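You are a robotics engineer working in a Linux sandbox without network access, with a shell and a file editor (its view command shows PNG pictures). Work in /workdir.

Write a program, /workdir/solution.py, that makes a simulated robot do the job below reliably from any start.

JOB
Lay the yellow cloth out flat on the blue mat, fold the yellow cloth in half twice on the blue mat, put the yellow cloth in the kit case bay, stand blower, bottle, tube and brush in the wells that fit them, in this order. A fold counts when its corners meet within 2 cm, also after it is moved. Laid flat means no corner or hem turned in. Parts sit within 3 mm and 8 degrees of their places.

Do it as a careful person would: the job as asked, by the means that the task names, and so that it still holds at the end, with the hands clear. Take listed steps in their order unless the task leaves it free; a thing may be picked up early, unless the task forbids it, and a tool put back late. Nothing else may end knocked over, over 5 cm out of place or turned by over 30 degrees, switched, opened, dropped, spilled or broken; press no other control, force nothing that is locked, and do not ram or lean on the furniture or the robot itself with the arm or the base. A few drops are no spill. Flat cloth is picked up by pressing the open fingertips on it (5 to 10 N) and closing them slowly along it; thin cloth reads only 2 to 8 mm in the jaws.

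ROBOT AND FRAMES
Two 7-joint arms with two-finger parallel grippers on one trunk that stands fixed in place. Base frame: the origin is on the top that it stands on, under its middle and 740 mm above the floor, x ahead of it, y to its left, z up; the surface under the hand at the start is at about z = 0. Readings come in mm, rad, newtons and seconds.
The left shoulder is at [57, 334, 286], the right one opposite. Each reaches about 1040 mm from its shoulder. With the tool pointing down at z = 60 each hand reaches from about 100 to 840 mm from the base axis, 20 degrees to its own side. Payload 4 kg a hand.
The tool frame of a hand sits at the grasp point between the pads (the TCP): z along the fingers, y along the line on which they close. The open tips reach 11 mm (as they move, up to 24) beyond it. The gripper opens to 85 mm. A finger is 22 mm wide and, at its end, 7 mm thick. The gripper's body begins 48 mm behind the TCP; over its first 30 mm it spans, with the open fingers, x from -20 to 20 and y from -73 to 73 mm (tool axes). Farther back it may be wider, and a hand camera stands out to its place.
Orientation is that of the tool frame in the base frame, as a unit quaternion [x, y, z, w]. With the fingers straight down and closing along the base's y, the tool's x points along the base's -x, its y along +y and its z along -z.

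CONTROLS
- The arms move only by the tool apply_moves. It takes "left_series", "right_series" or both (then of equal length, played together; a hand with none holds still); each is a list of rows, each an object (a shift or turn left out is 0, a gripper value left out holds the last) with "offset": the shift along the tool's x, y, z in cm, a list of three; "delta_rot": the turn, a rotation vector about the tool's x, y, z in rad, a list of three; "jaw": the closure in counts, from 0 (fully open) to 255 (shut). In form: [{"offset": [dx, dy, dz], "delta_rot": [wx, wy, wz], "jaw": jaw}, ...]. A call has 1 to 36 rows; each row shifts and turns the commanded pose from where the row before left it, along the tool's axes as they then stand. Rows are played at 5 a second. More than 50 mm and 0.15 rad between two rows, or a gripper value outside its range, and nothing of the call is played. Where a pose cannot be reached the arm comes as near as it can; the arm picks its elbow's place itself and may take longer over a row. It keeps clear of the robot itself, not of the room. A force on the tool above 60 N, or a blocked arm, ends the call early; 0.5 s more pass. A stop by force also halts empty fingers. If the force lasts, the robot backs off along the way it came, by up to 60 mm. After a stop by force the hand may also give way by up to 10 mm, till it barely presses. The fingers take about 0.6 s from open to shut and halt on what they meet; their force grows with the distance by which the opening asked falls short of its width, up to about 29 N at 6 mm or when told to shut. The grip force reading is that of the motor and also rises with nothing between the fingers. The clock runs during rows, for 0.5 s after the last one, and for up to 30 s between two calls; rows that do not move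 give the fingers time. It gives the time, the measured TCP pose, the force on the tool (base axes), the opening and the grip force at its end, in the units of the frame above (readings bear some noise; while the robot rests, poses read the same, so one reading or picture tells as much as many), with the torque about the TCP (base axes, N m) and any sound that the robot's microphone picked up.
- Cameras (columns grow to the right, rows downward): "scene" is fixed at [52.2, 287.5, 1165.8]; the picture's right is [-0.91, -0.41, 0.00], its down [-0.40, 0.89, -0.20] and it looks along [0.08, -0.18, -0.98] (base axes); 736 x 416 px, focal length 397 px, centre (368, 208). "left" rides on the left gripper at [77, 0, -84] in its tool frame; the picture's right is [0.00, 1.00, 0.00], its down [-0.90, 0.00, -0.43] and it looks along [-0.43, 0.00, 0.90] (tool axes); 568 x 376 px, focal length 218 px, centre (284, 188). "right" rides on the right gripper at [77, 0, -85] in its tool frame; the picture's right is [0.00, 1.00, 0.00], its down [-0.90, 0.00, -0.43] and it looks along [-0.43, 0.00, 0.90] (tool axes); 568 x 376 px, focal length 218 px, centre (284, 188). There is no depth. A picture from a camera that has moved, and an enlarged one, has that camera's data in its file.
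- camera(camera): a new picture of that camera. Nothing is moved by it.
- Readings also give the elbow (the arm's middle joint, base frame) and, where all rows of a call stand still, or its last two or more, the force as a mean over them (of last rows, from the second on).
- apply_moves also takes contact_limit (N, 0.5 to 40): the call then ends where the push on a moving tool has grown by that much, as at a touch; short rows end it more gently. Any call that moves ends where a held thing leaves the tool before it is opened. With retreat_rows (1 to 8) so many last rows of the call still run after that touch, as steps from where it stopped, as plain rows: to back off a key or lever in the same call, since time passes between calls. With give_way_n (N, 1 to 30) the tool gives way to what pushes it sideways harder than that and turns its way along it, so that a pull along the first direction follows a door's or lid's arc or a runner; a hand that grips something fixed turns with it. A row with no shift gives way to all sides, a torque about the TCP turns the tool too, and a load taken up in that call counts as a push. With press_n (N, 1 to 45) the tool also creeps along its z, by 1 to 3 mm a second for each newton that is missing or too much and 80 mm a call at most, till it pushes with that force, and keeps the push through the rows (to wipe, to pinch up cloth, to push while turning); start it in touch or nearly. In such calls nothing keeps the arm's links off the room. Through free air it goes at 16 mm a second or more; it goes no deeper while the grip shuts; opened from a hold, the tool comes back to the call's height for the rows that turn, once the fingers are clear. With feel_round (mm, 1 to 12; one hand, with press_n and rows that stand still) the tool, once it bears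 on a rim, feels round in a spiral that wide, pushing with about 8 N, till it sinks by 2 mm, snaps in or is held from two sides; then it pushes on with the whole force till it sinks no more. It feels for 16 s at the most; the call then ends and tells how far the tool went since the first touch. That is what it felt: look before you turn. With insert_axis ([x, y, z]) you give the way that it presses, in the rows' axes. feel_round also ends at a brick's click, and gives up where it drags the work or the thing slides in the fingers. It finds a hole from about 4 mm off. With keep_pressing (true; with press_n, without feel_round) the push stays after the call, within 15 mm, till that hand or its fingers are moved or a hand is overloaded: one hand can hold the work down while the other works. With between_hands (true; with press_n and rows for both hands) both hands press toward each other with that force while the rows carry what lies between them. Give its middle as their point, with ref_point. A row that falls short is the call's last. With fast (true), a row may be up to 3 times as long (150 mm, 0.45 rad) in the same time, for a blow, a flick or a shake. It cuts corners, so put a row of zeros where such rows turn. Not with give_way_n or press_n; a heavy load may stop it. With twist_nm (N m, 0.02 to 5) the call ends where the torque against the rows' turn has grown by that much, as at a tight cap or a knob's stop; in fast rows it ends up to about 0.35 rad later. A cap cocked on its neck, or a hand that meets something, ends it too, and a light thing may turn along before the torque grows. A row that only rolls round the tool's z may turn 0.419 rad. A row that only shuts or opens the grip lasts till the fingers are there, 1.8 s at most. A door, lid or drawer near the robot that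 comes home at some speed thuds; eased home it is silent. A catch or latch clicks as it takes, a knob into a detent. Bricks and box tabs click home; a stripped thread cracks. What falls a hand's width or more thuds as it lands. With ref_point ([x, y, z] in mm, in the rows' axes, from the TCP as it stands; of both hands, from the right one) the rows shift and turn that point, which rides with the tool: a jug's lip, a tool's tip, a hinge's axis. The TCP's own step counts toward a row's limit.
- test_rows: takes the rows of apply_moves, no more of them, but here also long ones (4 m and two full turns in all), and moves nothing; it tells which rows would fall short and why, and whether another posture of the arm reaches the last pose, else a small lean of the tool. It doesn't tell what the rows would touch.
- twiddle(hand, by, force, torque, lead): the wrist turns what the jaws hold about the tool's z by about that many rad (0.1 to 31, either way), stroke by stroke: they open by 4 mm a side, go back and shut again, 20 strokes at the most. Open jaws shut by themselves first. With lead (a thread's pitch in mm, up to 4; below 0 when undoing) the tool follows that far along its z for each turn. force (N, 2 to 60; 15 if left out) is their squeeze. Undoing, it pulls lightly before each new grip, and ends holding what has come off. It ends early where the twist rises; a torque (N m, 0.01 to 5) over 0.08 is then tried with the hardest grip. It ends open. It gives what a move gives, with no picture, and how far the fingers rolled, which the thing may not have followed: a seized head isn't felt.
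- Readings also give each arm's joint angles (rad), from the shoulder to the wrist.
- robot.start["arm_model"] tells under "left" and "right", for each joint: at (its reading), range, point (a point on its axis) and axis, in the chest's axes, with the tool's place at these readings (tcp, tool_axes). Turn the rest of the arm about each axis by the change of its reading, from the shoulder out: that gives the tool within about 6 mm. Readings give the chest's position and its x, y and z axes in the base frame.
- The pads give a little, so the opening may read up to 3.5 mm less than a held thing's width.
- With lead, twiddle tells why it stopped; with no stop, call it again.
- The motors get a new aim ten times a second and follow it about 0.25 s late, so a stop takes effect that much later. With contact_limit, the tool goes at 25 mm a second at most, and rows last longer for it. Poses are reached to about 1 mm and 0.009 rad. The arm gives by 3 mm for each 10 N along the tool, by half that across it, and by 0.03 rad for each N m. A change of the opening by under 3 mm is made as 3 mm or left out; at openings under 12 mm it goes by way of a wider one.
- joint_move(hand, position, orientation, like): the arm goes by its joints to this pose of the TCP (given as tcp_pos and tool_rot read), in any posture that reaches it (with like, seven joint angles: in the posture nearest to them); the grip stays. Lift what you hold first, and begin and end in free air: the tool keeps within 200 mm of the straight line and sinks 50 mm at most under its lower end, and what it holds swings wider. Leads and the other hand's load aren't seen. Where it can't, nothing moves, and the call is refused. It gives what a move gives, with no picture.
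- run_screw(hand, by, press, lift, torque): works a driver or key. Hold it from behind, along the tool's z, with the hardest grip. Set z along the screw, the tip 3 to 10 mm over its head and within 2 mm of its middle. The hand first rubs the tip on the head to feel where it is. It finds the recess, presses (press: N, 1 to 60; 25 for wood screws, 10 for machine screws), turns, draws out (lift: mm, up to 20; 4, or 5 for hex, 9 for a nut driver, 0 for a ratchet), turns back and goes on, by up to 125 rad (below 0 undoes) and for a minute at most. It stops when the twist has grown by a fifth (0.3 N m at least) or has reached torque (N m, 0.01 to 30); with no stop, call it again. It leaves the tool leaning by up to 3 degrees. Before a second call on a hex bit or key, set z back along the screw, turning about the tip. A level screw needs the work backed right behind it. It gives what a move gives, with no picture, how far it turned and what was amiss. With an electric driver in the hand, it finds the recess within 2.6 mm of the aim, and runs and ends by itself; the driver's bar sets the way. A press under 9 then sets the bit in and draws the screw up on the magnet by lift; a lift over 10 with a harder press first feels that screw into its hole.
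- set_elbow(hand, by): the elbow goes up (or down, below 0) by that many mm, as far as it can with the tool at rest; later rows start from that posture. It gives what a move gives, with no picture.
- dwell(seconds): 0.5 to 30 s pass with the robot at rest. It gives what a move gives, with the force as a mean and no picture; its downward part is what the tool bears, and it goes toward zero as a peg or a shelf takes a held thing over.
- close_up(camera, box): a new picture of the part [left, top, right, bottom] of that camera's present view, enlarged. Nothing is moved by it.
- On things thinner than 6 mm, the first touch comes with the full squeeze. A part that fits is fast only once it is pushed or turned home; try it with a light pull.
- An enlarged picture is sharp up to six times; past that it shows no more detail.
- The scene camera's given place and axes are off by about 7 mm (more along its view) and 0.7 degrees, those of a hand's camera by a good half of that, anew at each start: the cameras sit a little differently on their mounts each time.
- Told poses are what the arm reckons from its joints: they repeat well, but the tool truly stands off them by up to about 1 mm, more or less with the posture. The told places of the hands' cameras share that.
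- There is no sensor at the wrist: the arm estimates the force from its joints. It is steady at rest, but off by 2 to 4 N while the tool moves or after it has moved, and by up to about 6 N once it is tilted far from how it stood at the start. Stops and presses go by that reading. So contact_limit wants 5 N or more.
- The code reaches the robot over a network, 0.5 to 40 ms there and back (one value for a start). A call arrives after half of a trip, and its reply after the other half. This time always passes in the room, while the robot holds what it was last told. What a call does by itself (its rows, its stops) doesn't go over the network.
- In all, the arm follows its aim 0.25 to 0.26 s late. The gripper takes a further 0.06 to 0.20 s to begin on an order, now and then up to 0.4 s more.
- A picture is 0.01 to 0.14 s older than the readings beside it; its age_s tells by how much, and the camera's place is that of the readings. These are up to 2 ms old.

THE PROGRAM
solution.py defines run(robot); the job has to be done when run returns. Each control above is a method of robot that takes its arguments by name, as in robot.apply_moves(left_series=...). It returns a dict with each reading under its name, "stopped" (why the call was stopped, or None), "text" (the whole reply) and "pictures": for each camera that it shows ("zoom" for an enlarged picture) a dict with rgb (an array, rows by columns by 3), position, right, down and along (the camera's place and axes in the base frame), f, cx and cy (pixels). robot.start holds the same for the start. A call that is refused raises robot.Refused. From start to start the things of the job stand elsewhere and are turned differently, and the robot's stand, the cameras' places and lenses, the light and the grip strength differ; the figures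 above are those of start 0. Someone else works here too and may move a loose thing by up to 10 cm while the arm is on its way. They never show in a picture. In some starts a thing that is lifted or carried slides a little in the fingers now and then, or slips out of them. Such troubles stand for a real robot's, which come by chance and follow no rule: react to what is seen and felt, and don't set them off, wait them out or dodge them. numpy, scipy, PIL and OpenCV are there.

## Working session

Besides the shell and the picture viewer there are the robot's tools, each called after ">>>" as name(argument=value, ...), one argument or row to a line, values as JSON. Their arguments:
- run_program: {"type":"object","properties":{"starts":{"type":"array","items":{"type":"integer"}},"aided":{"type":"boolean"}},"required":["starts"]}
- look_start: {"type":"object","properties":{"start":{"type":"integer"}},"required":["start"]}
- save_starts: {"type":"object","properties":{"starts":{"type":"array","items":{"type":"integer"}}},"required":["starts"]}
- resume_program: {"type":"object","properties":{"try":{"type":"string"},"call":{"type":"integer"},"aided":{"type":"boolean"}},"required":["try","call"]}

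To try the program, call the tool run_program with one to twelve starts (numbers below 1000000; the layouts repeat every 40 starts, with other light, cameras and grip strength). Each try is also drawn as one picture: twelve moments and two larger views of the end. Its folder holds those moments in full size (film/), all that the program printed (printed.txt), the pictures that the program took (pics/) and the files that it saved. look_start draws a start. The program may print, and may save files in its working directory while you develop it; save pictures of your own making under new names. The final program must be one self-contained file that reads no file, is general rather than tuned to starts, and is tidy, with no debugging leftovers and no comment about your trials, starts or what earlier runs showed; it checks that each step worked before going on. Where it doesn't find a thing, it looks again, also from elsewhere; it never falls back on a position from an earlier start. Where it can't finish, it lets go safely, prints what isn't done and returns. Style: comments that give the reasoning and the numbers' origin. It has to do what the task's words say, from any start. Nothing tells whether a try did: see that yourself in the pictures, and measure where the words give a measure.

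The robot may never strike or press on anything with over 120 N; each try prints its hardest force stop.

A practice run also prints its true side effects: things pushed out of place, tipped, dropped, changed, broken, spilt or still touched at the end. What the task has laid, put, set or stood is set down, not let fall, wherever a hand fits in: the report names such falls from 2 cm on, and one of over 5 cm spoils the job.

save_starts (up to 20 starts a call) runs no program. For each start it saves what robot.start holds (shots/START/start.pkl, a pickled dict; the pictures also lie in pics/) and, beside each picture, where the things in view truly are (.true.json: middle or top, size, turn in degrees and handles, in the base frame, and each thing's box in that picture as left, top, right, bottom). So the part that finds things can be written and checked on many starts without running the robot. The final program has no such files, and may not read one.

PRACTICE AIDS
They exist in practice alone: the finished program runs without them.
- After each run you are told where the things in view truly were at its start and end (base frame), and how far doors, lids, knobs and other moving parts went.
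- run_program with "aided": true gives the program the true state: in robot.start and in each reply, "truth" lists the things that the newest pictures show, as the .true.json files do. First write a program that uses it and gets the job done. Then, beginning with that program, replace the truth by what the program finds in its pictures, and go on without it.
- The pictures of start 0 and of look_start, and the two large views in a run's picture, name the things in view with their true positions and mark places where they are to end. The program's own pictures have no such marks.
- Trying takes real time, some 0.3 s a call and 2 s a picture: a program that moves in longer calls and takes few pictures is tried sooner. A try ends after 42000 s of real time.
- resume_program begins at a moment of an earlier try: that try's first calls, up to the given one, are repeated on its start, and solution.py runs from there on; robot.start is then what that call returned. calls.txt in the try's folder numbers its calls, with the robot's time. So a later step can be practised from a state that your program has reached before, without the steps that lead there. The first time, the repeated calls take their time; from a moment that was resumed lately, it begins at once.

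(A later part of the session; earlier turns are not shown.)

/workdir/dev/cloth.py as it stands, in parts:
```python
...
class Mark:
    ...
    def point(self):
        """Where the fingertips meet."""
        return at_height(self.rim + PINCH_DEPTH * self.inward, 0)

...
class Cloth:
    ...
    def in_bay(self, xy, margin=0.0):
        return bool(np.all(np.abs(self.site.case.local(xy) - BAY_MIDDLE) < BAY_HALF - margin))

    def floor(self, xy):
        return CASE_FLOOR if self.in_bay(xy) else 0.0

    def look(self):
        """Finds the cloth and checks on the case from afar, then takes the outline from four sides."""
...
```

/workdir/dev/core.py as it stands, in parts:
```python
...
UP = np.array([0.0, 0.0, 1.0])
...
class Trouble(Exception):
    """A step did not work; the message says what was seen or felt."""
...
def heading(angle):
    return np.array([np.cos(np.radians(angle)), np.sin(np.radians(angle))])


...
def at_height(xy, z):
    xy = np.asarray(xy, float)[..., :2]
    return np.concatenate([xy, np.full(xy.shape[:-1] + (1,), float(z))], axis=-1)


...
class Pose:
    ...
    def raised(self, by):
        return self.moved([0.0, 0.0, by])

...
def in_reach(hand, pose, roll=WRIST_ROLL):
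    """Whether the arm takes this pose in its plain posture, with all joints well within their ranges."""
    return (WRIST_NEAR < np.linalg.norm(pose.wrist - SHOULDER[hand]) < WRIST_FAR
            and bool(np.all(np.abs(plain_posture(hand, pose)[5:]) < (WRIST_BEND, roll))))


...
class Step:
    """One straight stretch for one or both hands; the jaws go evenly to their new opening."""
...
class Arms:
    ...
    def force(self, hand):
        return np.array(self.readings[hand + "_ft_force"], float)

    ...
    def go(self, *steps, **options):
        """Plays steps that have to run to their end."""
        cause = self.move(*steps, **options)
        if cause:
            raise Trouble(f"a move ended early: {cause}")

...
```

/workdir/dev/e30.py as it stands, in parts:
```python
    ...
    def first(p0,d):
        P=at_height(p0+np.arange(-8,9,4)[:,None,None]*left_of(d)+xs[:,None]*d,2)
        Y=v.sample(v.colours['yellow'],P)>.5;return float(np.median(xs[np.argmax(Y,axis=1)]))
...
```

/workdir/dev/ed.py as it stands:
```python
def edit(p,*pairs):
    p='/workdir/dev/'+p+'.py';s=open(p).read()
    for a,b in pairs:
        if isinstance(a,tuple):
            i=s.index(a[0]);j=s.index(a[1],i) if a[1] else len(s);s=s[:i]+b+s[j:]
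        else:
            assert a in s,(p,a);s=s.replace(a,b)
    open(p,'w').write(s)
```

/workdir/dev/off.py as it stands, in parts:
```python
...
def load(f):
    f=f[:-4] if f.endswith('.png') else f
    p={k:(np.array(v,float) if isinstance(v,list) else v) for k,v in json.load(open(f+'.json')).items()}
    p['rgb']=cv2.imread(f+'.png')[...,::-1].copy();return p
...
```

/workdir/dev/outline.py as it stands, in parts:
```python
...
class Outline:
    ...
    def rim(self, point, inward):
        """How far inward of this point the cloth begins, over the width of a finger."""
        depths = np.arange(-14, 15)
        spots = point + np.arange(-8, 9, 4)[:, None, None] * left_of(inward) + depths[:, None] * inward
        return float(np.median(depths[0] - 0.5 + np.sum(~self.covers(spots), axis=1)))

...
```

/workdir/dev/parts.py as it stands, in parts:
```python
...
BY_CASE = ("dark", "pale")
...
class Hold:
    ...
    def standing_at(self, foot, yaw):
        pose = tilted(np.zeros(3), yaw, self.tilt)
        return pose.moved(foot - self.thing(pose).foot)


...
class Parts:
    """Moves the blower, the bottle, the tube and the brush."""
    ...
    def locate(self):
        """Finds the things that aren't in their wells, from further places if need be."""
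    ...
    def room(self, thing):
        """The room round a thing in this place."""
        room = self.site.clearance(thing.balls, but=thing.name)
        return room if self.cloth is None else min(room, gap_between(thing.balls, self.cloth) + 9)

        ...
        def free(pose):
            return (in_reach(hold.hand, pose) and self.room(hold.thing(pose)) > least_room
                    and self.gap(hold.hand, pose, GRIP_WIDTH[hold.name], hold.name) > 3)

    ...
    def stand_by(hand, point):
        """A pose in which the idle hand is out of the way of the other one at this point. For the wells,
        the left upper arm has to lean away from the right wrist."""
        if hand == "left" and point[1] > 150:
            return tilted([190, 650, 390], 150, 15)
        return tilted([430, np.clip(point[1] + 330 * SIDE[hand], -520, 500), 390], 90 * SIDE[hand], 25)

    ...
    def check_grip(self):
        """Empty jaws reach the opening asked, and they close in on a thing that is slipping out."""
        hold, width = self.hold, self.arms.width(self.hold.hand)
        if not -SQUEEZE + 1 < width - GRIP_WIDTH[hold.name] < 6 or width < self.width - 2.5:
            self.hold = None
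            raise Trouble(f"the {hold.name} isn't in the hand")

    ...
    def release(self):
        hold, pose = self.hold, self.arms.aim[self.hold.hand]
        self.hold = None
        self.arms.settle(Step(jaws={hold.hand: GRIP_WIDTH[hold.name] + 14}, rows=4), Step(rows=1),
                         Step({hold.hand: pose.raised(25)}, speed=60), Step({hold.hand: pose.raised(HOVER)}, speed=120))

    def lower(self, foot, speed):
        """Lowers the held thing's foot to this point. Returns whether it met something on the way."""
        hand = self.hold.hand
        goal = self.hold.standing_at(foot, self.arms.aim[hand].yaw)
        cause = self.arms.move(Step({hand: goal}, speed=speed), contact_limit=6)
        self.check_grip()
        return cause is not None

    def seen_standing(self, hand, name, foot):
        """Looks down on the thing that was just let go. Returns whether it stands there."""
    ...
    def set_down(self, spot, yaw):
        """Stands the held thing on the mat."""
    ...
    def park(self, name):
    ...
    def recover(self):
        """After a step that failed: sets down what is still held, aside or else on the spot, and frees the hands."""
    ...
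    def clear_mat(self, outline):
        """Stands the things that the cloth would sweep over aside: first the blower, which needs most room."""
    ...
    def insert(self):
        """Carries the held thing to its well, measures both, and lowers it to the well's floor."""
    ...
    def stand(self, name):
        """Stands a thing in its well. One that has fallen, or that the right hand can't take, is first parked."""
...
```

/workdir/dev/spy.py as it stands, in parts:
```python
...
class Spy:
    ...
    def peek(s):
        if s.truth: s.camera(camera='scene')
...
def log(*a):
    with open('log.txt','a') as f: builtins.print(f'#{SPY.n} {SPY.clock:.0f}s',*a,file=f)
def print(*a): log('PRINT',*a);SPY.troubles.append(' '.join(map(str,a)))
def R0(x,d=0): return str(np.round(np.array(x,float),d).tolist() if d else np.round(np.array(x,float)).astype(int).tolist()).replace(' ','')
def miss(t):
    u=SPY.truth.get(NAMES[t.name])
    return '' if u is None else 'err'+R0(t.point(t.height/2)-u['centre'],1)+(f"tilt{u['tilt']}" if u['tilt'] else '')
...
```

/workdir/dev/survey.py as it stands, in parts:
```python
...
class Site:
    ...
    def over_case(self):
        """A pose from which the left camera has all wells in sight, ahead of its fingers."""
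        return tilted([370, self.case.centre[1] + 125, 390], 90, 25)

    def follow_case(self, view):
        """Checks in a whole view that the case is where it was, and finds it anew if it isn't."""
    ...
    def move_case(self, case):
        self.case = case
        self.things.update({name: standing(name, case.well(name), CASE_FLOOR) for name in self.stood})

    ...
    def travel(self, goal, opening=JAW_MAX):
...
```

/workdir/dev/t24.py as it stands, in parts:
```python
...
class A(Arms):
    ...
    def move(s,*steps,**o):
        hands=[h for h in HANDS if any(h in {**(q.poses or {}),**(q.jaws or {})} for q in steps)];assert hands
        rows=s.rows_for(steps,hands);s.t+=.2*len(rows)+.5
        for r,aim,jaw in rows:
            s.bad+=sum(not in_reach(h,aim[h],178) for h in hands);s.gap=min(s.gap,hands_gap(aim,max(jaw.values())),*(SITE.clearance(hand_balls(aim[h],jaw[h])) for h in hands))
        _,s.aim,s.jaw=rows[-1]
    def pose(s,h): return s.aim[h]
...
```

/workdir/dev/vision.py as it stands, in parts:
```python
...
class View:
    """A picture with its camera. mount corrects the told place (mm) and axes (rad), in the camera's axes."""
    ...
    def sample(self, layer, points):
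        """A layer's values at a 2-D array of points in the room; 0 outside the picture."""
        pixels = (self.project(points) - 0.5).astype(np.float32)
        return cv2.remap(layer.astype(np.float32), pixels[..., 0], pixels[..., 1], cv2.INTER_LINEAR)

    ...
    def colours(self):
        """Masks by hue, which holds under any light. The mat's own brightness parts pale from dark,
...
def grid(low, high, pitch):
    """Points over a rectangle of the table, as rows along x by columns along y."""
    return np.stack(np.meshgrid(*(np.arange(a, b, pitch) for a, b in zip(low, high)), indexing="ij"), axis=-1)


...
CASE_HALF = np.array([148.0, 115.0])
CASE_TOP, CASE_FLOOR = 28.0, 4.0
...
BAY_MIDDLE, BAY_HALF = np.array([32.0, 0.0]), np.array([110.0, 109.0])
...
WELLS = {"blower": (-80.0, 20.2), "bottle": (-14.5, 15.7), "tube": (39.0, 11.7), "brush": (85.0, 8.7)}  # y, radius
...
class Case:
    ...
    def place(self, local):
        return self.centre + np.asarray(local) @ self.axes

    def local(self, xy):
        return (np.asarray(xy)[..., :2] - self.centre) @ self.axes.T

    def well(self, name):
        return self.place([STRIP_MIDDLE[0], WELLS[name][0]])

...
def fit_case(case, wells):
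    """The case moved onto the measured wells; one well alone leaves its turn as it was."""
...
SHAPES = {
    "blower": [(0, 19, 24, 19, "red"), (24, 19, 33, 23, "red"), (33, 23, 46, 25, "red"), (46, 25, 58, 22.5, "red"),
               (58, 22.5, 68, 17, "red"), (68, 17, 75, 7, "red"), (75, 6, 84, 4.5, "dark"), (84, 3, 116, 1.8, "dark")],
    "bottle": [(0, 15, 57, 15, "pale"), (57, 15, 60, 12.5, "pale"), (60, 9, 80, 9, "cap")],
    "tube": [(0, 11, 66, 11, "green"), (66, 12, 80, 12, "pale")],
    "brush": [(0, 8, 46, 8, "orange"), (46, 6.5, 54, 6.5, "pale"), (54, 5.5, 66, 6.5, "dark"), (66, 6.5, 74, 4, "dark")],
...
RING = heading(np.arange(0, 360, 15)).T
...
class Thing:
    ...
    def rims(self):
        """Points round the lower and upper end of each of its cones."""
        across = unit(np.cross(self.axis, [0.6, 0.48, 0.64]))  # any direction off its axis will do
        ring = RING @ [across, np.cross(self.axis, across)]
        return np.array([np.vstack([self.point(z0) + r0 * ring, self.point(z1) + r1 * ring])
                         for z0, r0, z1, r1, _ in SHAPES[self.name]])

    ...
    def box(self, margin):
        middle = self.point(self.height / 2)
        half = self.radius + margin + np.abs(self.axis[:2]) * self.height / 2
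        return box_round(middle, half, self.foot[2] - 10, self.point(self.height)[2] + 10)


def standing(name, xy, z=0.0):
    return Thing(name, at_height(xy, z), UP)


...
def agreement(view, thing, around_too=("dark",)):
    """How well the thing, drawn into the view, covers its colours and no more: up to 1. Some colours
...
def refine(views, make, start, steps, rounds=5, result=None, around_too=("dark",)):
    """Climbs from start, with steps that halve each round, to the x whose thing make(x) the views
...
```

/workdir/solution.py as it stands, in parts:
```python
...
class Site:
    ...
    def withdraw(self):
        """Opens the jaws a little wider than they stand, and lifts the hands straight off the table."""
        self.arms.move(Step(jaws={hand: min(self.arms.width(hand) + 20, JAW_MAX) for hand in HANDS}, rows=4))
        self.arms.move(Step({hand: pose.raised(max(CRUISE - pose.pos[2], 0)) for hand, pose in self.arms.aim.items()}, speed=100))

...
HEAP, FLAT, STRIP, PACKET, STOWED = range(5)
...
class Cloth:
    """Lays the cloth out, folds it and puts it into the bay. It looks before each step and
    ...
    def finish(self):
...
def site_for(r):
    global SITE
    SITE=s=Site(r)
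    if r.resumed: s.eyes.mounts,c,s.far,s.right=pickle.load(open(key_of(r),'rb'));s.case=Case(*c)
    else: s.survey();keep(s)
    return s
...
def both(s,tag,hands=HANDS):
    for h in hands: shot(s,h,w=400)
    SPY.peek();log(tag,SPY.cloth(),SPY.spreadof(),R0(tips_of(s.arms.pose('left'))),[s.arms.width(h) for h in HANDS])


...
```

```bash
cd /workdir && cp dev/parts.py dev/parts_v047.py && python3 - <<'E'
import sys;sys.path.insert(0,'dev')
from ed import edit
edit('vision',
("""    def outline(self):
        return self.place(CASE_HALF""","""    def in_bay(self, xy, margin=0.0):
        return bool(np.all(np.abs(self.local(xy) - BAY_MIDDLE) < BAY_HALF - margin))

    def ground(self, xy):
        \"\"\"The height of what a thing rests on there: the mat, the folded cloth in the bay, or the case's top.\"\"\"
        if self.in_bay(xy):
            return CASE_FLOOR + 5
        return CASE_TOP if np.all(np.abs(self.local(xy)) < CASE_HALF) else 0.0

    def outline(self):
        return self.place(CASE_HALF"""),
("def lying(name, middle, pointing):","def lying(name, middle, pointing, z=0.0):"),
("SHAPES[name][0][1]), axis)","z + SHAPES[name][0][1]), axis)"),
("def candidates(view, name, low, high):",'''def in_well(view, name, well):
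    """Whether the view shows the thing in its well. A free fit would slide off onto the pale strip, so only
    the well's own place is tried. The bottle is as pale as that strip, but it hides the dark hole."""
    places = grid(well - 2, well + 3, 2.0).reshape(-1, 2)
    hole = view.sample(view.colours["dark"], at_height(well + WELLS[name][1] / 2 * RING[None], CASE_TOP))
    return hole.mean() < 0.7 and max(agreement(view, standing(name, place, CASE_FLOOR), BY_CASE) for place in places) > 0.6


def candidates(view, name, low, high):'''),
("RING = heading(np.arange(0, 360, 15)).T\n","RING = heading(np.arange(0, 360, 15)).T\nBY_CASE = (\"dark\", \"pale\")  # the colours that surround a thing at the case\n"),
("def find_thing(views, name, low, high):","def find_thing(views, name, low, high, ground):"),
("lambda x: standing(name, x), [6.0, 6.0])","lambda x: standing(name, x, ground(x)), [6.0, 6.0])"),
("lambda x: lying(name, x[:2], x[2]), [10.0","lambda x: lying(name, x[:2], x[2], ground(x)), [10.0"),
)
edit('cloth',
(("    def in_bay(self, xy","    def floor("),""),
("self.in_bay(","self.site.case.in_bay("),
)
edit('parts',
('BY_CASE = ("dark", "pale")\n',''),
("    pose = pose.raised(max(1.5 - tips, 0))","    pose = pose.raised(max(thing.rims[..., 2].min() + 1.5 - tips, 0))"),
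("site.case.centre[1] + 150])","site.case.outline()[:, 1].max() + 20])"),
("find_thing(views, name, low, high)","find_thing(views, name, low, high, site.case.ground)"),
("find_thing(close, name, spot - 60, spot + 60)","find_thing(close, name, spot - 60, spot + 60, site.case.ground)"),
("""        def free(pose):
            return (in_reach(hold.hand, pose) and self.room(hold.thing(pose)) > least_room
""","""        def free(pose):
            thing = hold.thing(pose)
            return (in_reach(hold.hand, pose) and self.room(thing) > least_room
                    and thing.rims[..., 2].min() > self.site.case.ground(thing.foot)
"""),
("""        views = [site.eyes.look(hand, thing.box(20))]
""","""        views, z = [site.eyes.look(hand, thing.box(20))], site.case.ground(thing.point(40))
"""),
("refine(views, lambda x: standing(name, x), thing","refine(views, lambda x: standing(name, x, z), thing"),
("refine(views, lambda x: lying(name, x[:2], x[2]),","refine(views, lambda x: lying(name, x[:2], x[2], z),"),
(("    def lower(self, foot, speed):","    def set_down("),'''    def lower(self, foot, speed, limit=7):
        """Lowers the held thing's foot to this point, or till it meets something. Returns the height that it got to."""
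        hand = self.hold.hand
        self.arms.move(Step({hand: self.hold.standing_at(foot, self.arms.aim[hand].yaw)}, speed=speed), contact_limit=limit)
        self.check_grip()
        return self.hold.thing(self.arms.pose(hand)).foot[2]

'''),
("""        self.lower(at_height(spot, -1.5), 15)
        self.release()
        if not self.seen_standing(hand, name, at_height(spot, 0)):
""","""        self.lower(at_height(spot, -1.5), 15)
        self.release()
        view = self.site.eyes.look(hand, standing(name, spot).box(20))
        self.site.things[name], score = refine([view], lambda x: standing(name, x), spot, [2.0, 2.0])
        log('stands', name, R0(self.site.things[name].foot[:2] - spot, 1), round(score, 2), miss(self.site.things[name]))
        if score < 0.45 or np.linalg.norm(self.site.things[name].foot[:2] - spot) > 8:
"""),
(("        if self.lower(at_height(well, CASE_TOP - 8), 12):","    def stand(self, name):"),'''        self.enter(well)
        foot = self.hold.thing(self.arms.pose(hand)).foot
        self.lower(at_height(foot, CASE_FLOOR - 1), 20, 14)
        log('seated', R0(self.hold.thing(self.arms.pose(hand)).foot - at_height(well, 0), 1), R0(self.arms.force(hand)))
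        self.release()
        site.move_case(fit_case(site.case, {name: foot[:2]}))
        if not in_well(site.eyes.look(hand, standing(name, foot).box(20)), name, foot[:2]):
            raise Trouble(f"the {name} doesn't stand in its well")

    def enter(self, well):
        """Brings the held thing's foot past the well's rim. A touch on the chamfer stops the arm too, and feeling
        round with a thing that is already in would drag the case, so a second, plain push comes first."""
        hand = self.hold.hand
        for limit in (7, 6):
            z = self.lower(at_height(well, CASE_TOP - 9), 12, limit)
            log('entered', round(z), R0(self.arms.force(hand)))
            if z < CASE_TOP - 4:
                return
        down = -UP @ self.arms.aim[hand].axes
        self.arms.move(Step({hand: self.arms.aim[hand]}, rows=5), press_n=8, feel_round=5, insert_axis=down.tolist())
        self.check_grip()
        if self.hold.thing(self.arms.pose(hand)).foot[2] > CASE_TOP - 4:
            self.arms.go(Step({hand: self.arms.aim[hand].raised(20)}, speed=60))
            raise Trouble(f"the {self.hold.name} didn't go into its well")

    def seen_in_well(self, name):
        """Looks at the case from the other side: a thing that slipped may have landed in its well."""
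        site = self.site
        site.travel({"left": site.over_case(), "right": self.stand_by("right", site.case.centre - (0, 150))})
        site.follow_case(site.eyes.look("left"))
        return in_well(site.eyes.look("left", standing(name, site.case.well(name)).box(20)), name, site.case.well(name))

'''),
(("                self.insert()\n",None),'''                self.insert()
                break
            except Trouble as trouble:
                print("Trying again:", trouble)
                self.recover()
                if self.seen_in_well(name):
                    break
                self.locate()
        else:
            raise Trouble(f"the {name} couldn't be stood in its well")
        self.site.stood.append(name)
        self.site.move_case(self.site.case)
        if DEBUG: SPY.peek(); log('STOOD', name, miss(self.site.things[name]))
'''),
)
E
grep -n "def shift_in" -A28 dev/outline.py; sed -n 1,30p dev/t14.py | cut -c1-200; cat dev/e31.py; cat dev/t24.py | cut -c1-220
```

```text
195:    def shift_in(self, view, point):
196-        """How far the cloth round this point has shifted in a new, closer view; None if it isn't there."""
197-        half, play = 30, 14
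198-        near = grid(point - half, point + half + 0.5, 1.0)
199-        wide = at_height(grid(point - half - play, point + half + play + 0.5, 1.0), self.z)
200-        seen = (view.shows(wide) & view.clear_of_hand(wide, 0.08)).astype(np.float32)
201-        signs = seen * (2 * view.sample(view.colours["yellow"], wide) - 1)
202-        known = (2.0 * self.covers(near) - 1).astype(np.float32)
203-        agree = (cv2.matchTemplate(signs, known, cv2.TM_CCORR)
204-                 / np.maximum(cv2.matchTemplate(seen, np.ones_like(known), cv2.TM_CCORR), 0.4 * known.size))
205-        shifts = grid((-play, -play), (play + 1, play + 1), 1.0)
206-        best = np.unravel_index(np.argmax(agree - 0.002 * np.linalg.norm(shifts, axis=-1)), agree.shape)
207-        log('shift', R0(shifts[best]), round(float(agree[best]), 2))
208-        return shifts[best] if agree[best] > 0.7 and np.abs(shifts[best]).max() < play else None
# offline Monte Carlo of parking + well planning
from fake import *
import json,sys
from multiprocessing import Pool
NAMES={'blower':'air blower','bottle':'lens fluid bottle','tube':'swab tube','brush':'lens brush'}
def sim(a):
    k,seed=a;rng=np.random.default_rng(seed*100+k)
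    T=json.load(open(f'/workdir/shots/{k}/pics/000_scene.true.json'));T={t['name']:t for t in (T if isinstance(T,list) else T['things'])}
    if any(n not in T for n in NAMES.values()): return k,seed,'unseen'
    cx,cy=T['kit case']['centre'][:2];s=site(cx,cy);p=Parts(s);p.can_go=s.arms.can_follow=lambda *a:True
    s.things={n:standing(n,np.array(T[v]['centre'][:2])) for n,v in NAMES.items()}
    poly=np.array(T['yellow cloth']['corners'])[:,:2].astype(np.float32)
    if seed:
        for _ in range(100):
            n=list(NAMES)[rng.integers(4)];xy=s.things[n].foot[:2]+rng.uniform(30,100)*heading(rng.uniform(0,360));t=standing(n,xy)
            if s.clearance(t.balls,but=n)>15 and xy[1]>s.right+30 and xy[0]<s.far-30 and cv2.pointPolygonTest(poly,tuple(xy),True)<-30: s.things[n]=t;break
    spots=grid(poly.min(0),poly.max(0)+20,20.).reshape(-1,2);spots=spots[[cv2.pointPolygonTest(poly,tuple(q),True)>-5 for q in spots]]
    p.cloth=(at_height(spots,25),np.full(len(spots),30.));out=[];worst=0
    def park(n):
        for pose,hold in p.grips(n,HANDS,-90,(15,30,40))[:16]:
            pl=p.parking(hold,pose)
            if pl: s.things[n]=standing(n,pl[0]);out.append(n[:2]+hold.hand[0]);return True
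    tr=0
    while True:
        w=sorted([t for t in s.things.values() if t.foot[1]+t.radius>s.right+PARKED],key=lambda t:(t.name!='blower',t.foot[1]))
        if not w: break
        t=time.time();ok=park(w[tr%len(w)].name);worst=max(worst,time.time()-t)
        if not ok:
            tr+=1;out.append('x')
            if tr>5: return k,seed,'FAILPARK',out,{n:t.foot[:2].round().tolist() for n,t in s.things.items()},cx,cy
@guarded
def run(r):
    global STOP,ROUNDS
    V=variant();s=site_for(r);c=Cloth(s);c.stage=V.get('stage',0);ROUNDS=5
    STOP=lambda c:c.stage==0
    c.finish()
from fake import *
class O:
    def __init__(s,*a): s.R=rect(*a)
    def side(s,b): return s.R[int(b)%360]
    def shift_in(s,*a): return np.zeros(2)
    def rim(s,*a): return 0.
class A(Arms):
    def __init__(s): s.aim={h:Pose([400,200*SIDE[h],380],90*SIDE[h]) for h in HANDS};s.jaw=dict.fromkeys(HANDS,85.);s.t=0;s.bad=0;s.gap=99
    def move(s,*steps,**o):
        hands=[h for h in HANDS if any(h in {**(q.poses or {}),**(q.jaws or {})} for q in steps)];assert hands
        rows=s.rows_for(steps,hands);s.t+=.2*len(rows)+.5
        for r,aim,jaw in rows:
            s.bad+=sum(not in_reach(h,aim[h],178) for h in hands);s.gap=min(s.gap,hands_gap(aim,max(jaw.values())),*(SITE.clearance(hand_balls(aim[h],jaw[h])) for h in hands))
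        _,s.aim,s.jaw=rows[-1]
    def pose(s,h): return s.aim[h]
    def width(s,h): return 2.
    def winding(s,h): return 0
    def can_follow(s,w): return True
for cx,cy in((345,260),(345,360),(295,260),(295,310),(295,360)):
    SITE=s=site(cx,cy);s.arms=A();s.eyes=types.SimpleNamespace(look=lambda *a:None);c=Cloth(s);m=c.middle
    c.corner_seen=lambda h,g,a,b:g+1.
    def rep(n): print(' ',n,round(s.arms.t),'bad',s.arms.bad,'gap',round(s.arms.gap),end='');s.arms.t=s.arms.bad=0;s.arms.gap=99;s.arms.aim={h:Pose([400,200*SIDE[h],380],70*SIDE[h]) for h in HANDS}
    c.fold_once(O(m[0]-155,m[0]+155,m[1]-155,m[1]+155));rep('T1')
    c.fold_again(O(m[0]-155,m[0]+155,m[1]-77,m[1]+77));rep('T2')
    c.stow(O(s.far-171,s.far-16,-77,77));rep('stow');print()
```

```bash
cd /workdir && python3 - <<'E'
import sys;sys.path.insert(0,'dev')
from ed import edit
edit('cloth',
("""            if shift is None:
                raise Trouble("the cloth is no longer where it was")
""","""            if shift is None and self.stage == HEAP:  # high folds shift with the point of view
                return None
            if shift is None:
                raise Trouble("the cloth is no longer where it was")
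"""))
E
cat > dev/full.py <<'E'
@guarded
def run(r):
    global STOP,ROUNDS
    ROUNDS=40
    STOP=lambda c:r.clock>(900 if c.stage==0 else 1250) and c.stage!=4
    s=site_for(r);c=Cloth(s);p=Parts(s)
    p.clear_mat(c.look())
    c.finish()
    p.locate()
    for n in WELLS: p.stand(n)
    s.withdraw();both(s,'END',[])
E
cd dev && timeout 500 python3 t24.py 2>&1 | tail -6; timeout 300 python3 t14.py 28 1 2>&1 | tail -8 | cut -c1-200; cd .. && ./mk core vision survey outline hang cloth parts spy lib3 full && python3 -m pyflakes solution.py 2>/dev/null | head
```

```text
  T1 26 bad 0 gap 20  T2 43 bad 0 gap 24  stow 35 bad 0 gap 13
  T1 26 bad 0 gap 44  T2 43 bad 0 gap 24  stow 36 bad 1 gap 13
  T1 26 bad 0 gap 20  T2 43 bad 0 gap 24  stow 35 bad 0 gap 13
  T1 26 bad 0 gap 21  T2 43 bad 0 gap 24  stow 35 bad 0 gap 13
  T1 26 bad 0 gap 37  T2 43 bad 0 gap 24  stow 36 bad 0 gap 13
```

```bash
cd /workdir && cat dev/outline.py dev/hang.py
```

```text
# ---------------------------------------------------------------- the cloth's outline

CLOTH = 310.0  # its side, measured when it lies flat


@dataclass(frozen=True, eq=False)
class Edge:
    """A straight stretch of the outline, with the cloth on its left."""
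    start: np.ndarray
    end: np.ndarray

    @property
    def length(self):
        return float(np.linalg.norm(self.end - self.start))

    @property
    def along(self):
        return unit(self.end - self.start)

    @property
    def inward(self):
        return left_of(self.along)

    @property
    def middle(self):
        return (self.start + self.end) / 2


@dataclass(frozen=True, eq=False)
class Corner:
    """Where two straight stretches meet; gap is how far the outline stays short of that point."""
    tip: np.ndarray
    before: Edge
    after: Edge
    gap: float

    @property
    def angle(self):
        return 180.0 - wrap(bearing(self.after.along) - bearing(self.before.along))

    @property
    def inward(self):
        return unit(self.after.along - self.before.along)


def fit_line(points):
    middle = points.mean(axis=0)
    along = np.linalg.svd(points - middle, full_matrices=False)[2][0]
    return middle, along * np.sign(along @ (points[-1] - points[0]))


def meeting(first, second):
    """Where two lines, each a point and a direction, cross."""
    (p, u), (q, v) = first, second
    return p + u * ((q - p) @ left_of(v)) / (u @ left_of(v) or 1e-9)


def largest_patch(cover):
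    """The largest patch of a plan with 1 mm cells, and its border: anticlockwise, a point each mm."""
    labels, count = ndimage.label(ndimage.binary_opening(cover > 0.5))
    areas = np.bincount(labels.ravel())[1:]
    if count == 0 or areas.max() < 1500:
        raise Trouble("the yellow cloth wasn't found")
    mask = ndimage.binary_fill_holes(labels == 1 + np.argmax(areas))
    contours, _ = cv2.findContours(mask.astype(np.uint8), cv2.RETR_EXTERNAL, cv2.CHAIN_APPROX_NONE)
    line = ndimage.gaussian_filter1d(max(contours, key=len)[:, 0, ::-1].astype(float), 1.5, axis=0, mode="wrap")
    if cv2.contourArea(line.astype(np.float32), oriented=True) < 0:
        line = line[::-1]
    line = np.vstack([line, line[:1]])
    way = np.concatenate([[0], np.cumsum(np.linalg.norm(np.diff(line, axis=0), axis=1))])
    return mask, np.column_stack([np.interp(np.arange(0, way[-1], 1.0), way, line[:, axis]) for axis in (0, 1)])


def bends_of(line):
    """How far a border turns outward at each point, between the 12 mm before and the 12 mm after."""
    back, ahead = line - np.roll(line, 12, axis=0), np.roll(line, -12, axis=0) - line
    return wrap(np.degrees(np.arctan2(ahead[:, 1], ahead[:, 0]) - np.arctan2(back[:, 1], back[:, 0])))


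def sharp_bends(line):
    bend = bends_of(line)
    return np.flatnonzero((bend > 35) & (bend == ndimage.maximum_filter1d(bend, 21, mode="wrap")))


class Outline:
    """The cloth's footprint. Raised folds seem to cover more than they do, each view in another
    direction, so a spot counts only if all views that show it are yellow there."""

    def __init__(self, views, low, high, z=1.0):
        points = at_height(grid(low, high, 1.0), z)
        seen = np.array([view.shows(points) & view.clear_of_hand(points) for view in views])
        yellow = np.array([view.sample(view.colours["yellow"], points) for view in views])
        self.mask, line = largest_patch(np.where(seen, yellow, 1.0).min(axis=0) * seen.any(axis=0))
        self.views, self.low, self.z, self.area = views, np.array(low, float), z, float(self.mask.sum())
        self.line, self.middle = self.low + line, self.low + np.argwhere(self.mask).mean(axis=0)

    def covers(self, xy):
        cells = np.round(np.asarray(xy) - self.low).astype(int)
        inside = np.all((cells >= 0) & (cells < self.mask.shape), axis=-1)
        cells = np.clip(cells, 0, np.array(self.mask.shape) - 1)
        return inside & self.mask[cells[..., 0], cells[..., 1]]

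    def run_from(self, index, way, play=1.0):
        """The outline from a tip on, forward (way 1) or back (-1), for as long as it is straight."""
        points = self.line[(index + way * np.arange(5, 340)) % len(self.line)]
        for count in range(16, len(points), 4):
            middle, along = fit_line(points[:count])
            if np.abs((points[:count] - middle) @ left_of(along)).max() > play * (1.5 + 0.015 * count):
                return points[:max(count - int(9 * play), 12)]
        return points

    def rim(self, point, inward):
        """How far inward of this point the cloth begins, over the width of a finger."""
        depths = np.arange(-14, 15)
        spots = point + np.arange(-8, 9, 4)[:, None, None] * left_of(inward) + depths[:, None] * inward
        return float(np.median(depths[0] - 0.5 + np.sum(~self.covers(spots), axis=1)))

    @cached_property
    def corners(self):
        """The outline's sharp outward bends."""
        corners = []
        for index in sharp_bends(self.line):
            runs = [self.run_from(index, way) for way in (-1, 1)]
            # Near the tip an edge is followed more closely than by the line through all of it.
            before, after = (fit_line(run[:40]) for run in runs)
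            if abs(before[1] @ left_of(after[1])) > 0.3:
                tip = meeting(before, after)
                corners.append(Corner(tip, Edge(runs[0][-1], tip), Edge(tip, runs[1][-1]),
                                      float(np.linalg.norm(self.line - tip, axis=1).min())))
        return corners

    def stray(self, edge):
        """How far the outline strays from a straight edge."""
        return cdist(np.linspace(edge.start, edge.end, 40), self.line).min(axis=1).max()

    @property
    def square_corners(self):
        return [corner for corner in self.corners if abs(corner.angle - 90) < 20 and corner.gap < 7
                and min(corner.before.length, corner.after.length) > 25]

    @cached_property
    def hems(self):
        """Whole sides of the cloth that lie free between two square corners, each with its flaws in mm."""
        hems = []
        for first, second in itertools.permutations(self.square_corners, 2):
            edge = Edge(first.tip, second.tip)
            if (abs(edge.length - CLOTH) < 25 and self.stray(edge) < 25
                    and min(first.after.along @ edge.along, second.before.along @ edge.along) > 0.93):
                hems.append((edge, abs(edge.length - CLOTH) + first.gap + second.gap
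                             + (abs(first.angle - 90) + abs(second.angle - 90)) / 2))
        return hems

    @cached_property
    def hem_parts(self):
        """The fairly straight stretches that begin at a square corner."""
        parts = []
        for corner in self.square_corners:
            index = np.argmin(np.linalg.norm(self.line - corner.tip, axis=1))
            parts += [Edge(self.run_from(index, -1, 2)[-1], corner.tip), Edge(corner.tip, self.run_from(index, 1, 2)[-1])]
        return parts

    @cached_property
    def sides(self):
        """The four straight lines that fit the outline best, as edges in anticlockwise order."""
        box = cv2.boxPoints(cv2.minAreaRect(self.line.astype(np.float32))).astype(float)
        box = box[np.argsort([bearing(point - self.middle) for point in box])]
        ends = [int(np.argmin(np.linalg.norm(self.line - point, axis=1))) for point in box]
        lines = []
        for first, last in zip(ends, np.roll(ends, -1)):
            count = (last - first) % len(self.line)
            lines.append(fit_line(np.roll(self.line, -first, axis=0)[count // 12:max(count - count // 12, 2)]))
        tips = [meeting(lines[i - 1], lines[i]) for i in range(4)]
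        return [Edge(tips[i - 1], tips[i]) for i in range(4)]

    @property
    def side_pairs(self):
        """The lengths of the opposite sides."""
        return [(self.sides[first].length, self.sides[first + 2].length) for first in (0, 1)]

    @cached_property
    def ears(self):
        """Where two sides meet but the cloth's corner is turned in. The outline then stays far short of
        that point, or it has two bends of about 45 degrees; a corner that lies flat has one of 55 to 90."""
        ears, bends = [], bends_of(self.line)
        for index, edge in enumerate(self.sides):
            gaps = np.linalg.norm(self.line - edge.start, axis=1)
            if gaps.min() > 14.5 or bends[gaps < gaps.min() + 14].max() < 54:
                ears.append(Corner(edge.start, self.sides[index - 1], edge, float(gaps.min())))
        return ears

    def side(self, outward):
        """The side that faces this way."""
        return min(self.sides, key=lambda edge: edge.inward @ heading(outward))

    def shift_in(self, view, point):
        """How far the cloth round this point has shifted in a new, closer view; None if it isn't there."""
        half, play = 30, 14
        near = grid(point - half, point + half + 0.5, 1.0)
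        wide = at_height(grid(point - half - play, point + half + play + 0.5, 1.0), self.z)
        seen = (view.shows(wide) & view.clear_of_hand(wide, 0.08)).astype(np.float32)
        signs = seen * (2 * view.sample(view.colours["yellow"], wide) - 1)
        known = (2.0 * self.covers(near) - 1).astype(np.float32)
        agree = (cv2.matchTemplate(signs, known, cv2.TM_CCORR)
                 / np.maximum(cv2.matchTemplate(seen, np.ones_like(known), cv2.TM_CCORR), 0.4 * known.size))
        shifts = grid((-play, -play), (play + 1, play + 1), 1.0)
        best = np.unravel_index(np.argmax(agree - 0.002 * np.linalg.norm(shifts, axis=-1)), agree.shape)
        log('shift', R0(shifts[best]), round(float(agree[best]), 2))
        return shifts[best] if agree[best] > 0.7 and np.abs(shifts[best]).max() < play else None
# ---------------------------------------------------------------- the hanging cloth


def turned(points, angle):
    """Points turned about the upright through the origin."""
    return np.asarray(points) @ Rotation.from_euler("z", angle, degrees=True).as_matrix().T


@dataclass(frozen=True, eq=False)
class Tip:
    """A corner or a fold's end that juts out of the hanging cloth. seen is about the number of views
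    whose outlines bend there; facing is the bearing in which it juts."""
    point: np.ndarray
    seen: float
    facing: float

    @property
    def distance(self):
        return float(np.linalg.norm(self.point))

    @property
    def promise(self):
        """A tip about one side's length from the grip lies on a hem near the next corner. One that
        juts out far hangs alone; near the axis two corners often hang together like a shut book."""
        return min(self.seen, 5) + np.linalg.norm(self.point[:2]) / 25 - abs(self.distance - 290) / 22


class Drape:
    """The hanging cloth, from side views at several turns of the holding hand. Its points count
    from the grip, and stand as they do at yaw 0."""
    LOW, HIGH = np.array([-150.0, -450.0]), np.array([150.0, -110.0])  # of the upright plane that a view is drawn on

    def __init__(self, grip, views):
        self.eye, self.across, self.outside, self.bends = {}, {}, {}, {}
        for yaw, view in views.items():
            self.eye[yaw] = turned(view.position - grip, -yaw)
            self.across[yaw] = unit(np.cross(UP, self.eye[yaw]))
            plane = grip + turned(self.from_plane(yaw, grid(self.LOW, self.HIGH, 1.0)), yaw)
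            mask, line = largest_patch(view.sample(view.colours["deep yellow"], plane))
            self.outside[yaw] = ndimage.distance_transform_edt(view.shows(plane) & ~mask)
            # The outline also bends where the picture's border cuts it.
            bends, inside = line[sharp_bends(line)], ndimage.binary_erosion(view.shows(plane), iterations=12)
            self.bends[yaw] = self.LOW + bends[inside[tuple(bends.astype(int).T)]]

    def from_plane(self, yaw, spots):
        return spots[..., :1] * self.across[yaw] + spots[..., 1:] * UP

    def on_plane(self, yaw, points):
        eye = self.eye[yaw]
        rays, normal = points - eye, unit(eye * [1, 1, 0])
        return (eye - rays * (eye @ normal) / (rays @ normal)[..., None]) @ np.array([self.across[yaw], UP]).T

    def misses(self, points):
        """In how many views these points lie off the cloth; 4 mm are allowed for its swaying."""
        gaps = [ndimage.map_coordinates(outside, (self.on_plane(yaw, points) - self.LOW).T, order=1, mode="nearest")
                for yaw, outside in self.outside.items()]
        return np.clip((np.array(gaps) - 4) / 8, 0, 1).sum(axis=0)

    def facing(self, point):
        """Away from the cloth that hangs just above this point."""
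        near = grid((-36, -36), (37, 37), 3.0).reshape(-1, 2)
        near = near[np.linalg.norm(near, axis=1) < 36]
        weights = np.exp(-2 * self.misses(point + at_height(near, 20)))
        return bearing(-weights @ near)

    @cached_property
    def tips(self):
        """Each bend of an outline is followed along its line of sight to where most other views bend too."""
        found = []
        for yaw, bends in self.bends.items():
            for spot in self.from_plane(yaw, bends):
                points = spot + np.arange(-90, 91, 2)[:, None] * unit(spot - self.eye[yaw])
                seen = sum(np.exp(-(cdist(self.on_plane(other, points), self.bends[other]).min(axis=1) / 9) ** 2)
                           for other in self.bends if len(self.bends[other])) - self.misses(points)
                found.append((seen.max(), points[np.argmax(seen)]))
        tips = []
        for seen, point in sorted(found, key=lambda pair: -pair[0]):
            if seen > 1.5 and all(np.linalg.norm(point - tip.point) > 25 for tip in tips):
                tips.append(Tip(point, float(seen), self.facing(point)))
        return tips
```

```bash
cd /workdir/dev && tail -12 t14.py | cut -c1-220; nproc; time timeout 400 python3 t14.py 4 1 2>&1 | tail -8 | cut -c1-200
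```

```text
        for _ in range(3):
            t=time.time();g=p.well_grip(n);worst=max(worst,time.time()-t)
            if g: out.append(round(g[1].tilt));break
            out.append('re');park(n)
        else: return k,seed,'FAILWELL',n,out,{n:t.foot[:2].round().tolist() for n,t in s.things.items()},cx,cy
        s.things[n]=standing(n,s.case.well(n),CASE_FLOOR);s.stood.append(n)
    return k,seed,'ok',out,round(worst,1)
if __name__=='__main__':
    with Pool(2) as P: R=P.map(sim,[(k,sd) for k in range(28) for sd in range(int(sys.argv[1]))])
    print(len(R),sum(r[2]=='ok' for r in R),sum(r[2]=='unseen' for r in R),max([0]+[r[4] for r in R if r[2]=='ok']))
    print('repark',sum(r[3].count('re') for r in R if r[2]=='ok'),'x',sum(r[3].count('x') for r in R if r[2]=='ok'))
    for r in [r for r in R if r[2].startswith('FAIL')][:int(sys.argv[2])]: print(*r)
2
112 112 0 0.3
repark 47 x 0
real	0m50.834s
user	1m39.663s
sys	0m0.111s
```

```bash
cd /workdir && python3 -m pyflakes --version; cat > dev/t30.py <<'E'
# dry run of Parts.stand with stubbed eyes/arms
from fake import *
import fake
exec(open('/workdir/dev/t24.py').read().split('for cx,cy')[0].split('from fake import *')[1])
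import json
from off import load
pic=load('/workdir/runs/047_start0/pics/599_zoom.png');V=View('right',pic,np.zeros(6))
SITE=s=site(345,360);s.arms=A();s.arms.readings={'right_finger_force':1,'right_ft_force':[0,0,0]};s.eyes=types.SimpleNamespace(look=lambda *a:V);p=Parts(s)
s.things={n:standing(n,np.array([300+60*i,s.right+90.])) for i,n in enumerate(WELLS)}
G=Parts.stand.__globals__
G.update(refine=lambda v,make,x,*a,**k:((k.get('result') or make)(np.array(x,float)),.9),measure_well=lambda v,g,r:g,agreement=lambda *a:.9,miss=lambda *a:'',true_hold=lambda *a:'',true_well=lambda *a:'',SITE=s)
for n in WELLS:
    s.arms.width=lambda h:GRIP_WIDTH[n]
    try: p.stand(n)
    except Trouble as t: print('T',t)
    print(n,s.stood,round(s.arms.t),s.arms.bad)
print(p.seen_in_well('brush'));p.park('brush') if 0 else 0
s.stood=[];s.things['brush']=lying('brush',s.case.place((60,0)),30,9);p.park('brush');print(s.things['brush'].foot)
E
cd dev; cat fake.py | head -20; python3 t30.py 2>&1 | tail -12 | cut -c1-200
```

```text
from off import *
G=code('core','vision','survey','outline','hang','cloth','parts');G['log']=lambda *a:None;G['DEBUG']=False;G['R0']=lambda *a:''
globals().update({k:v for k,v in G.items() if not k.startswith('__')})
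import types,time
def site(cx,cy):
    s=Site.__new__(Site);s.case=Case(np.array([cx,cy],float),0);s.far=cx+186;s.right=cy-732;s.things={};s.stood=[]
    s.arms=types.SimpleNamespace(aim={h:Pose([400,200*SIDE[h],380],90*SIDE[h]) for h in HANDS});return s
def show(w): return None if w is None else (round(w.cost),w.ends['left'],[(round(p.yaw),round(float(p.lean@heading(p.yaw)))) for q in(w.poses[0],w.poses[-1]) for p in q.values()])
def rect(x0,x1,y0,y1):
    P=np.array([[x1,y0],[x1,y1],[x0,y1],[x0,y0]],float)
    return {b:Edge(P[i],P[(i+1)%4]) for i,b in enumerate((0,90,180,270))}
if __name__=='__main__':
  for cx,cy in((345,360),(295,360),(345,260),(295,260)):
    c=Cloth(site(cx,cy));m=c.middle;print('==',cx,cy,m)
    R=rect(m[0]-155,m[0]+155,m[1]-155,m[1]+155)
    for b,out in((0,0),(180,180),(90,0),(90,180),(270,0),(270,180)):
        t=time.time();end=m+155*heading(out);run=min(end[0]-29-NEAR,370) if out==0 else 335
        print('spread',b,out,show(c.trailing_way(R[b],281,end,out,run)),round(time.time()-t,1))
    def fold(R,o,layers):
        start,end=pinch_points(R[o],29),pinch_points(R[(o+180)%360],29,4+3*layers)[::-1]
Traceback (most recent call last):
  File "/workdir/dev/t30.py", line 14, in <module>
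    try: p.stand(n)
         ~~~~~~~^^^
  File "<string>", line 2296, in stand
  File "<string>", line 2161, in park
  File "<string>", line 2057, in pick
KeyError: 'left_finger_force'
python3.13: No module named pyflakes
```

```bash
cd /workdir/dev; sed -i "s/{'right_finger_force':1,/{'left_finger_force':1,'left_ft_force':[0,0,0],'right_finger_force':1,/" t30.py; python3 t30.py 2>&1 | tail -12 | cut -c1-200
```

```text
blower ['blower'] 44 0
bottle ['blower', 'bottle'] 78 0
tube ['blower', 'bottle', 'tube'] 112 0
brush ['blower', 'bottle', 'tube', 'brush'] 147 6
True
[ 448. -133.    0.]
```

```bash
cd /workdir && ./mk core vision survey outline hang cloth parts spy lib3 full
```

```text
(no output)
```

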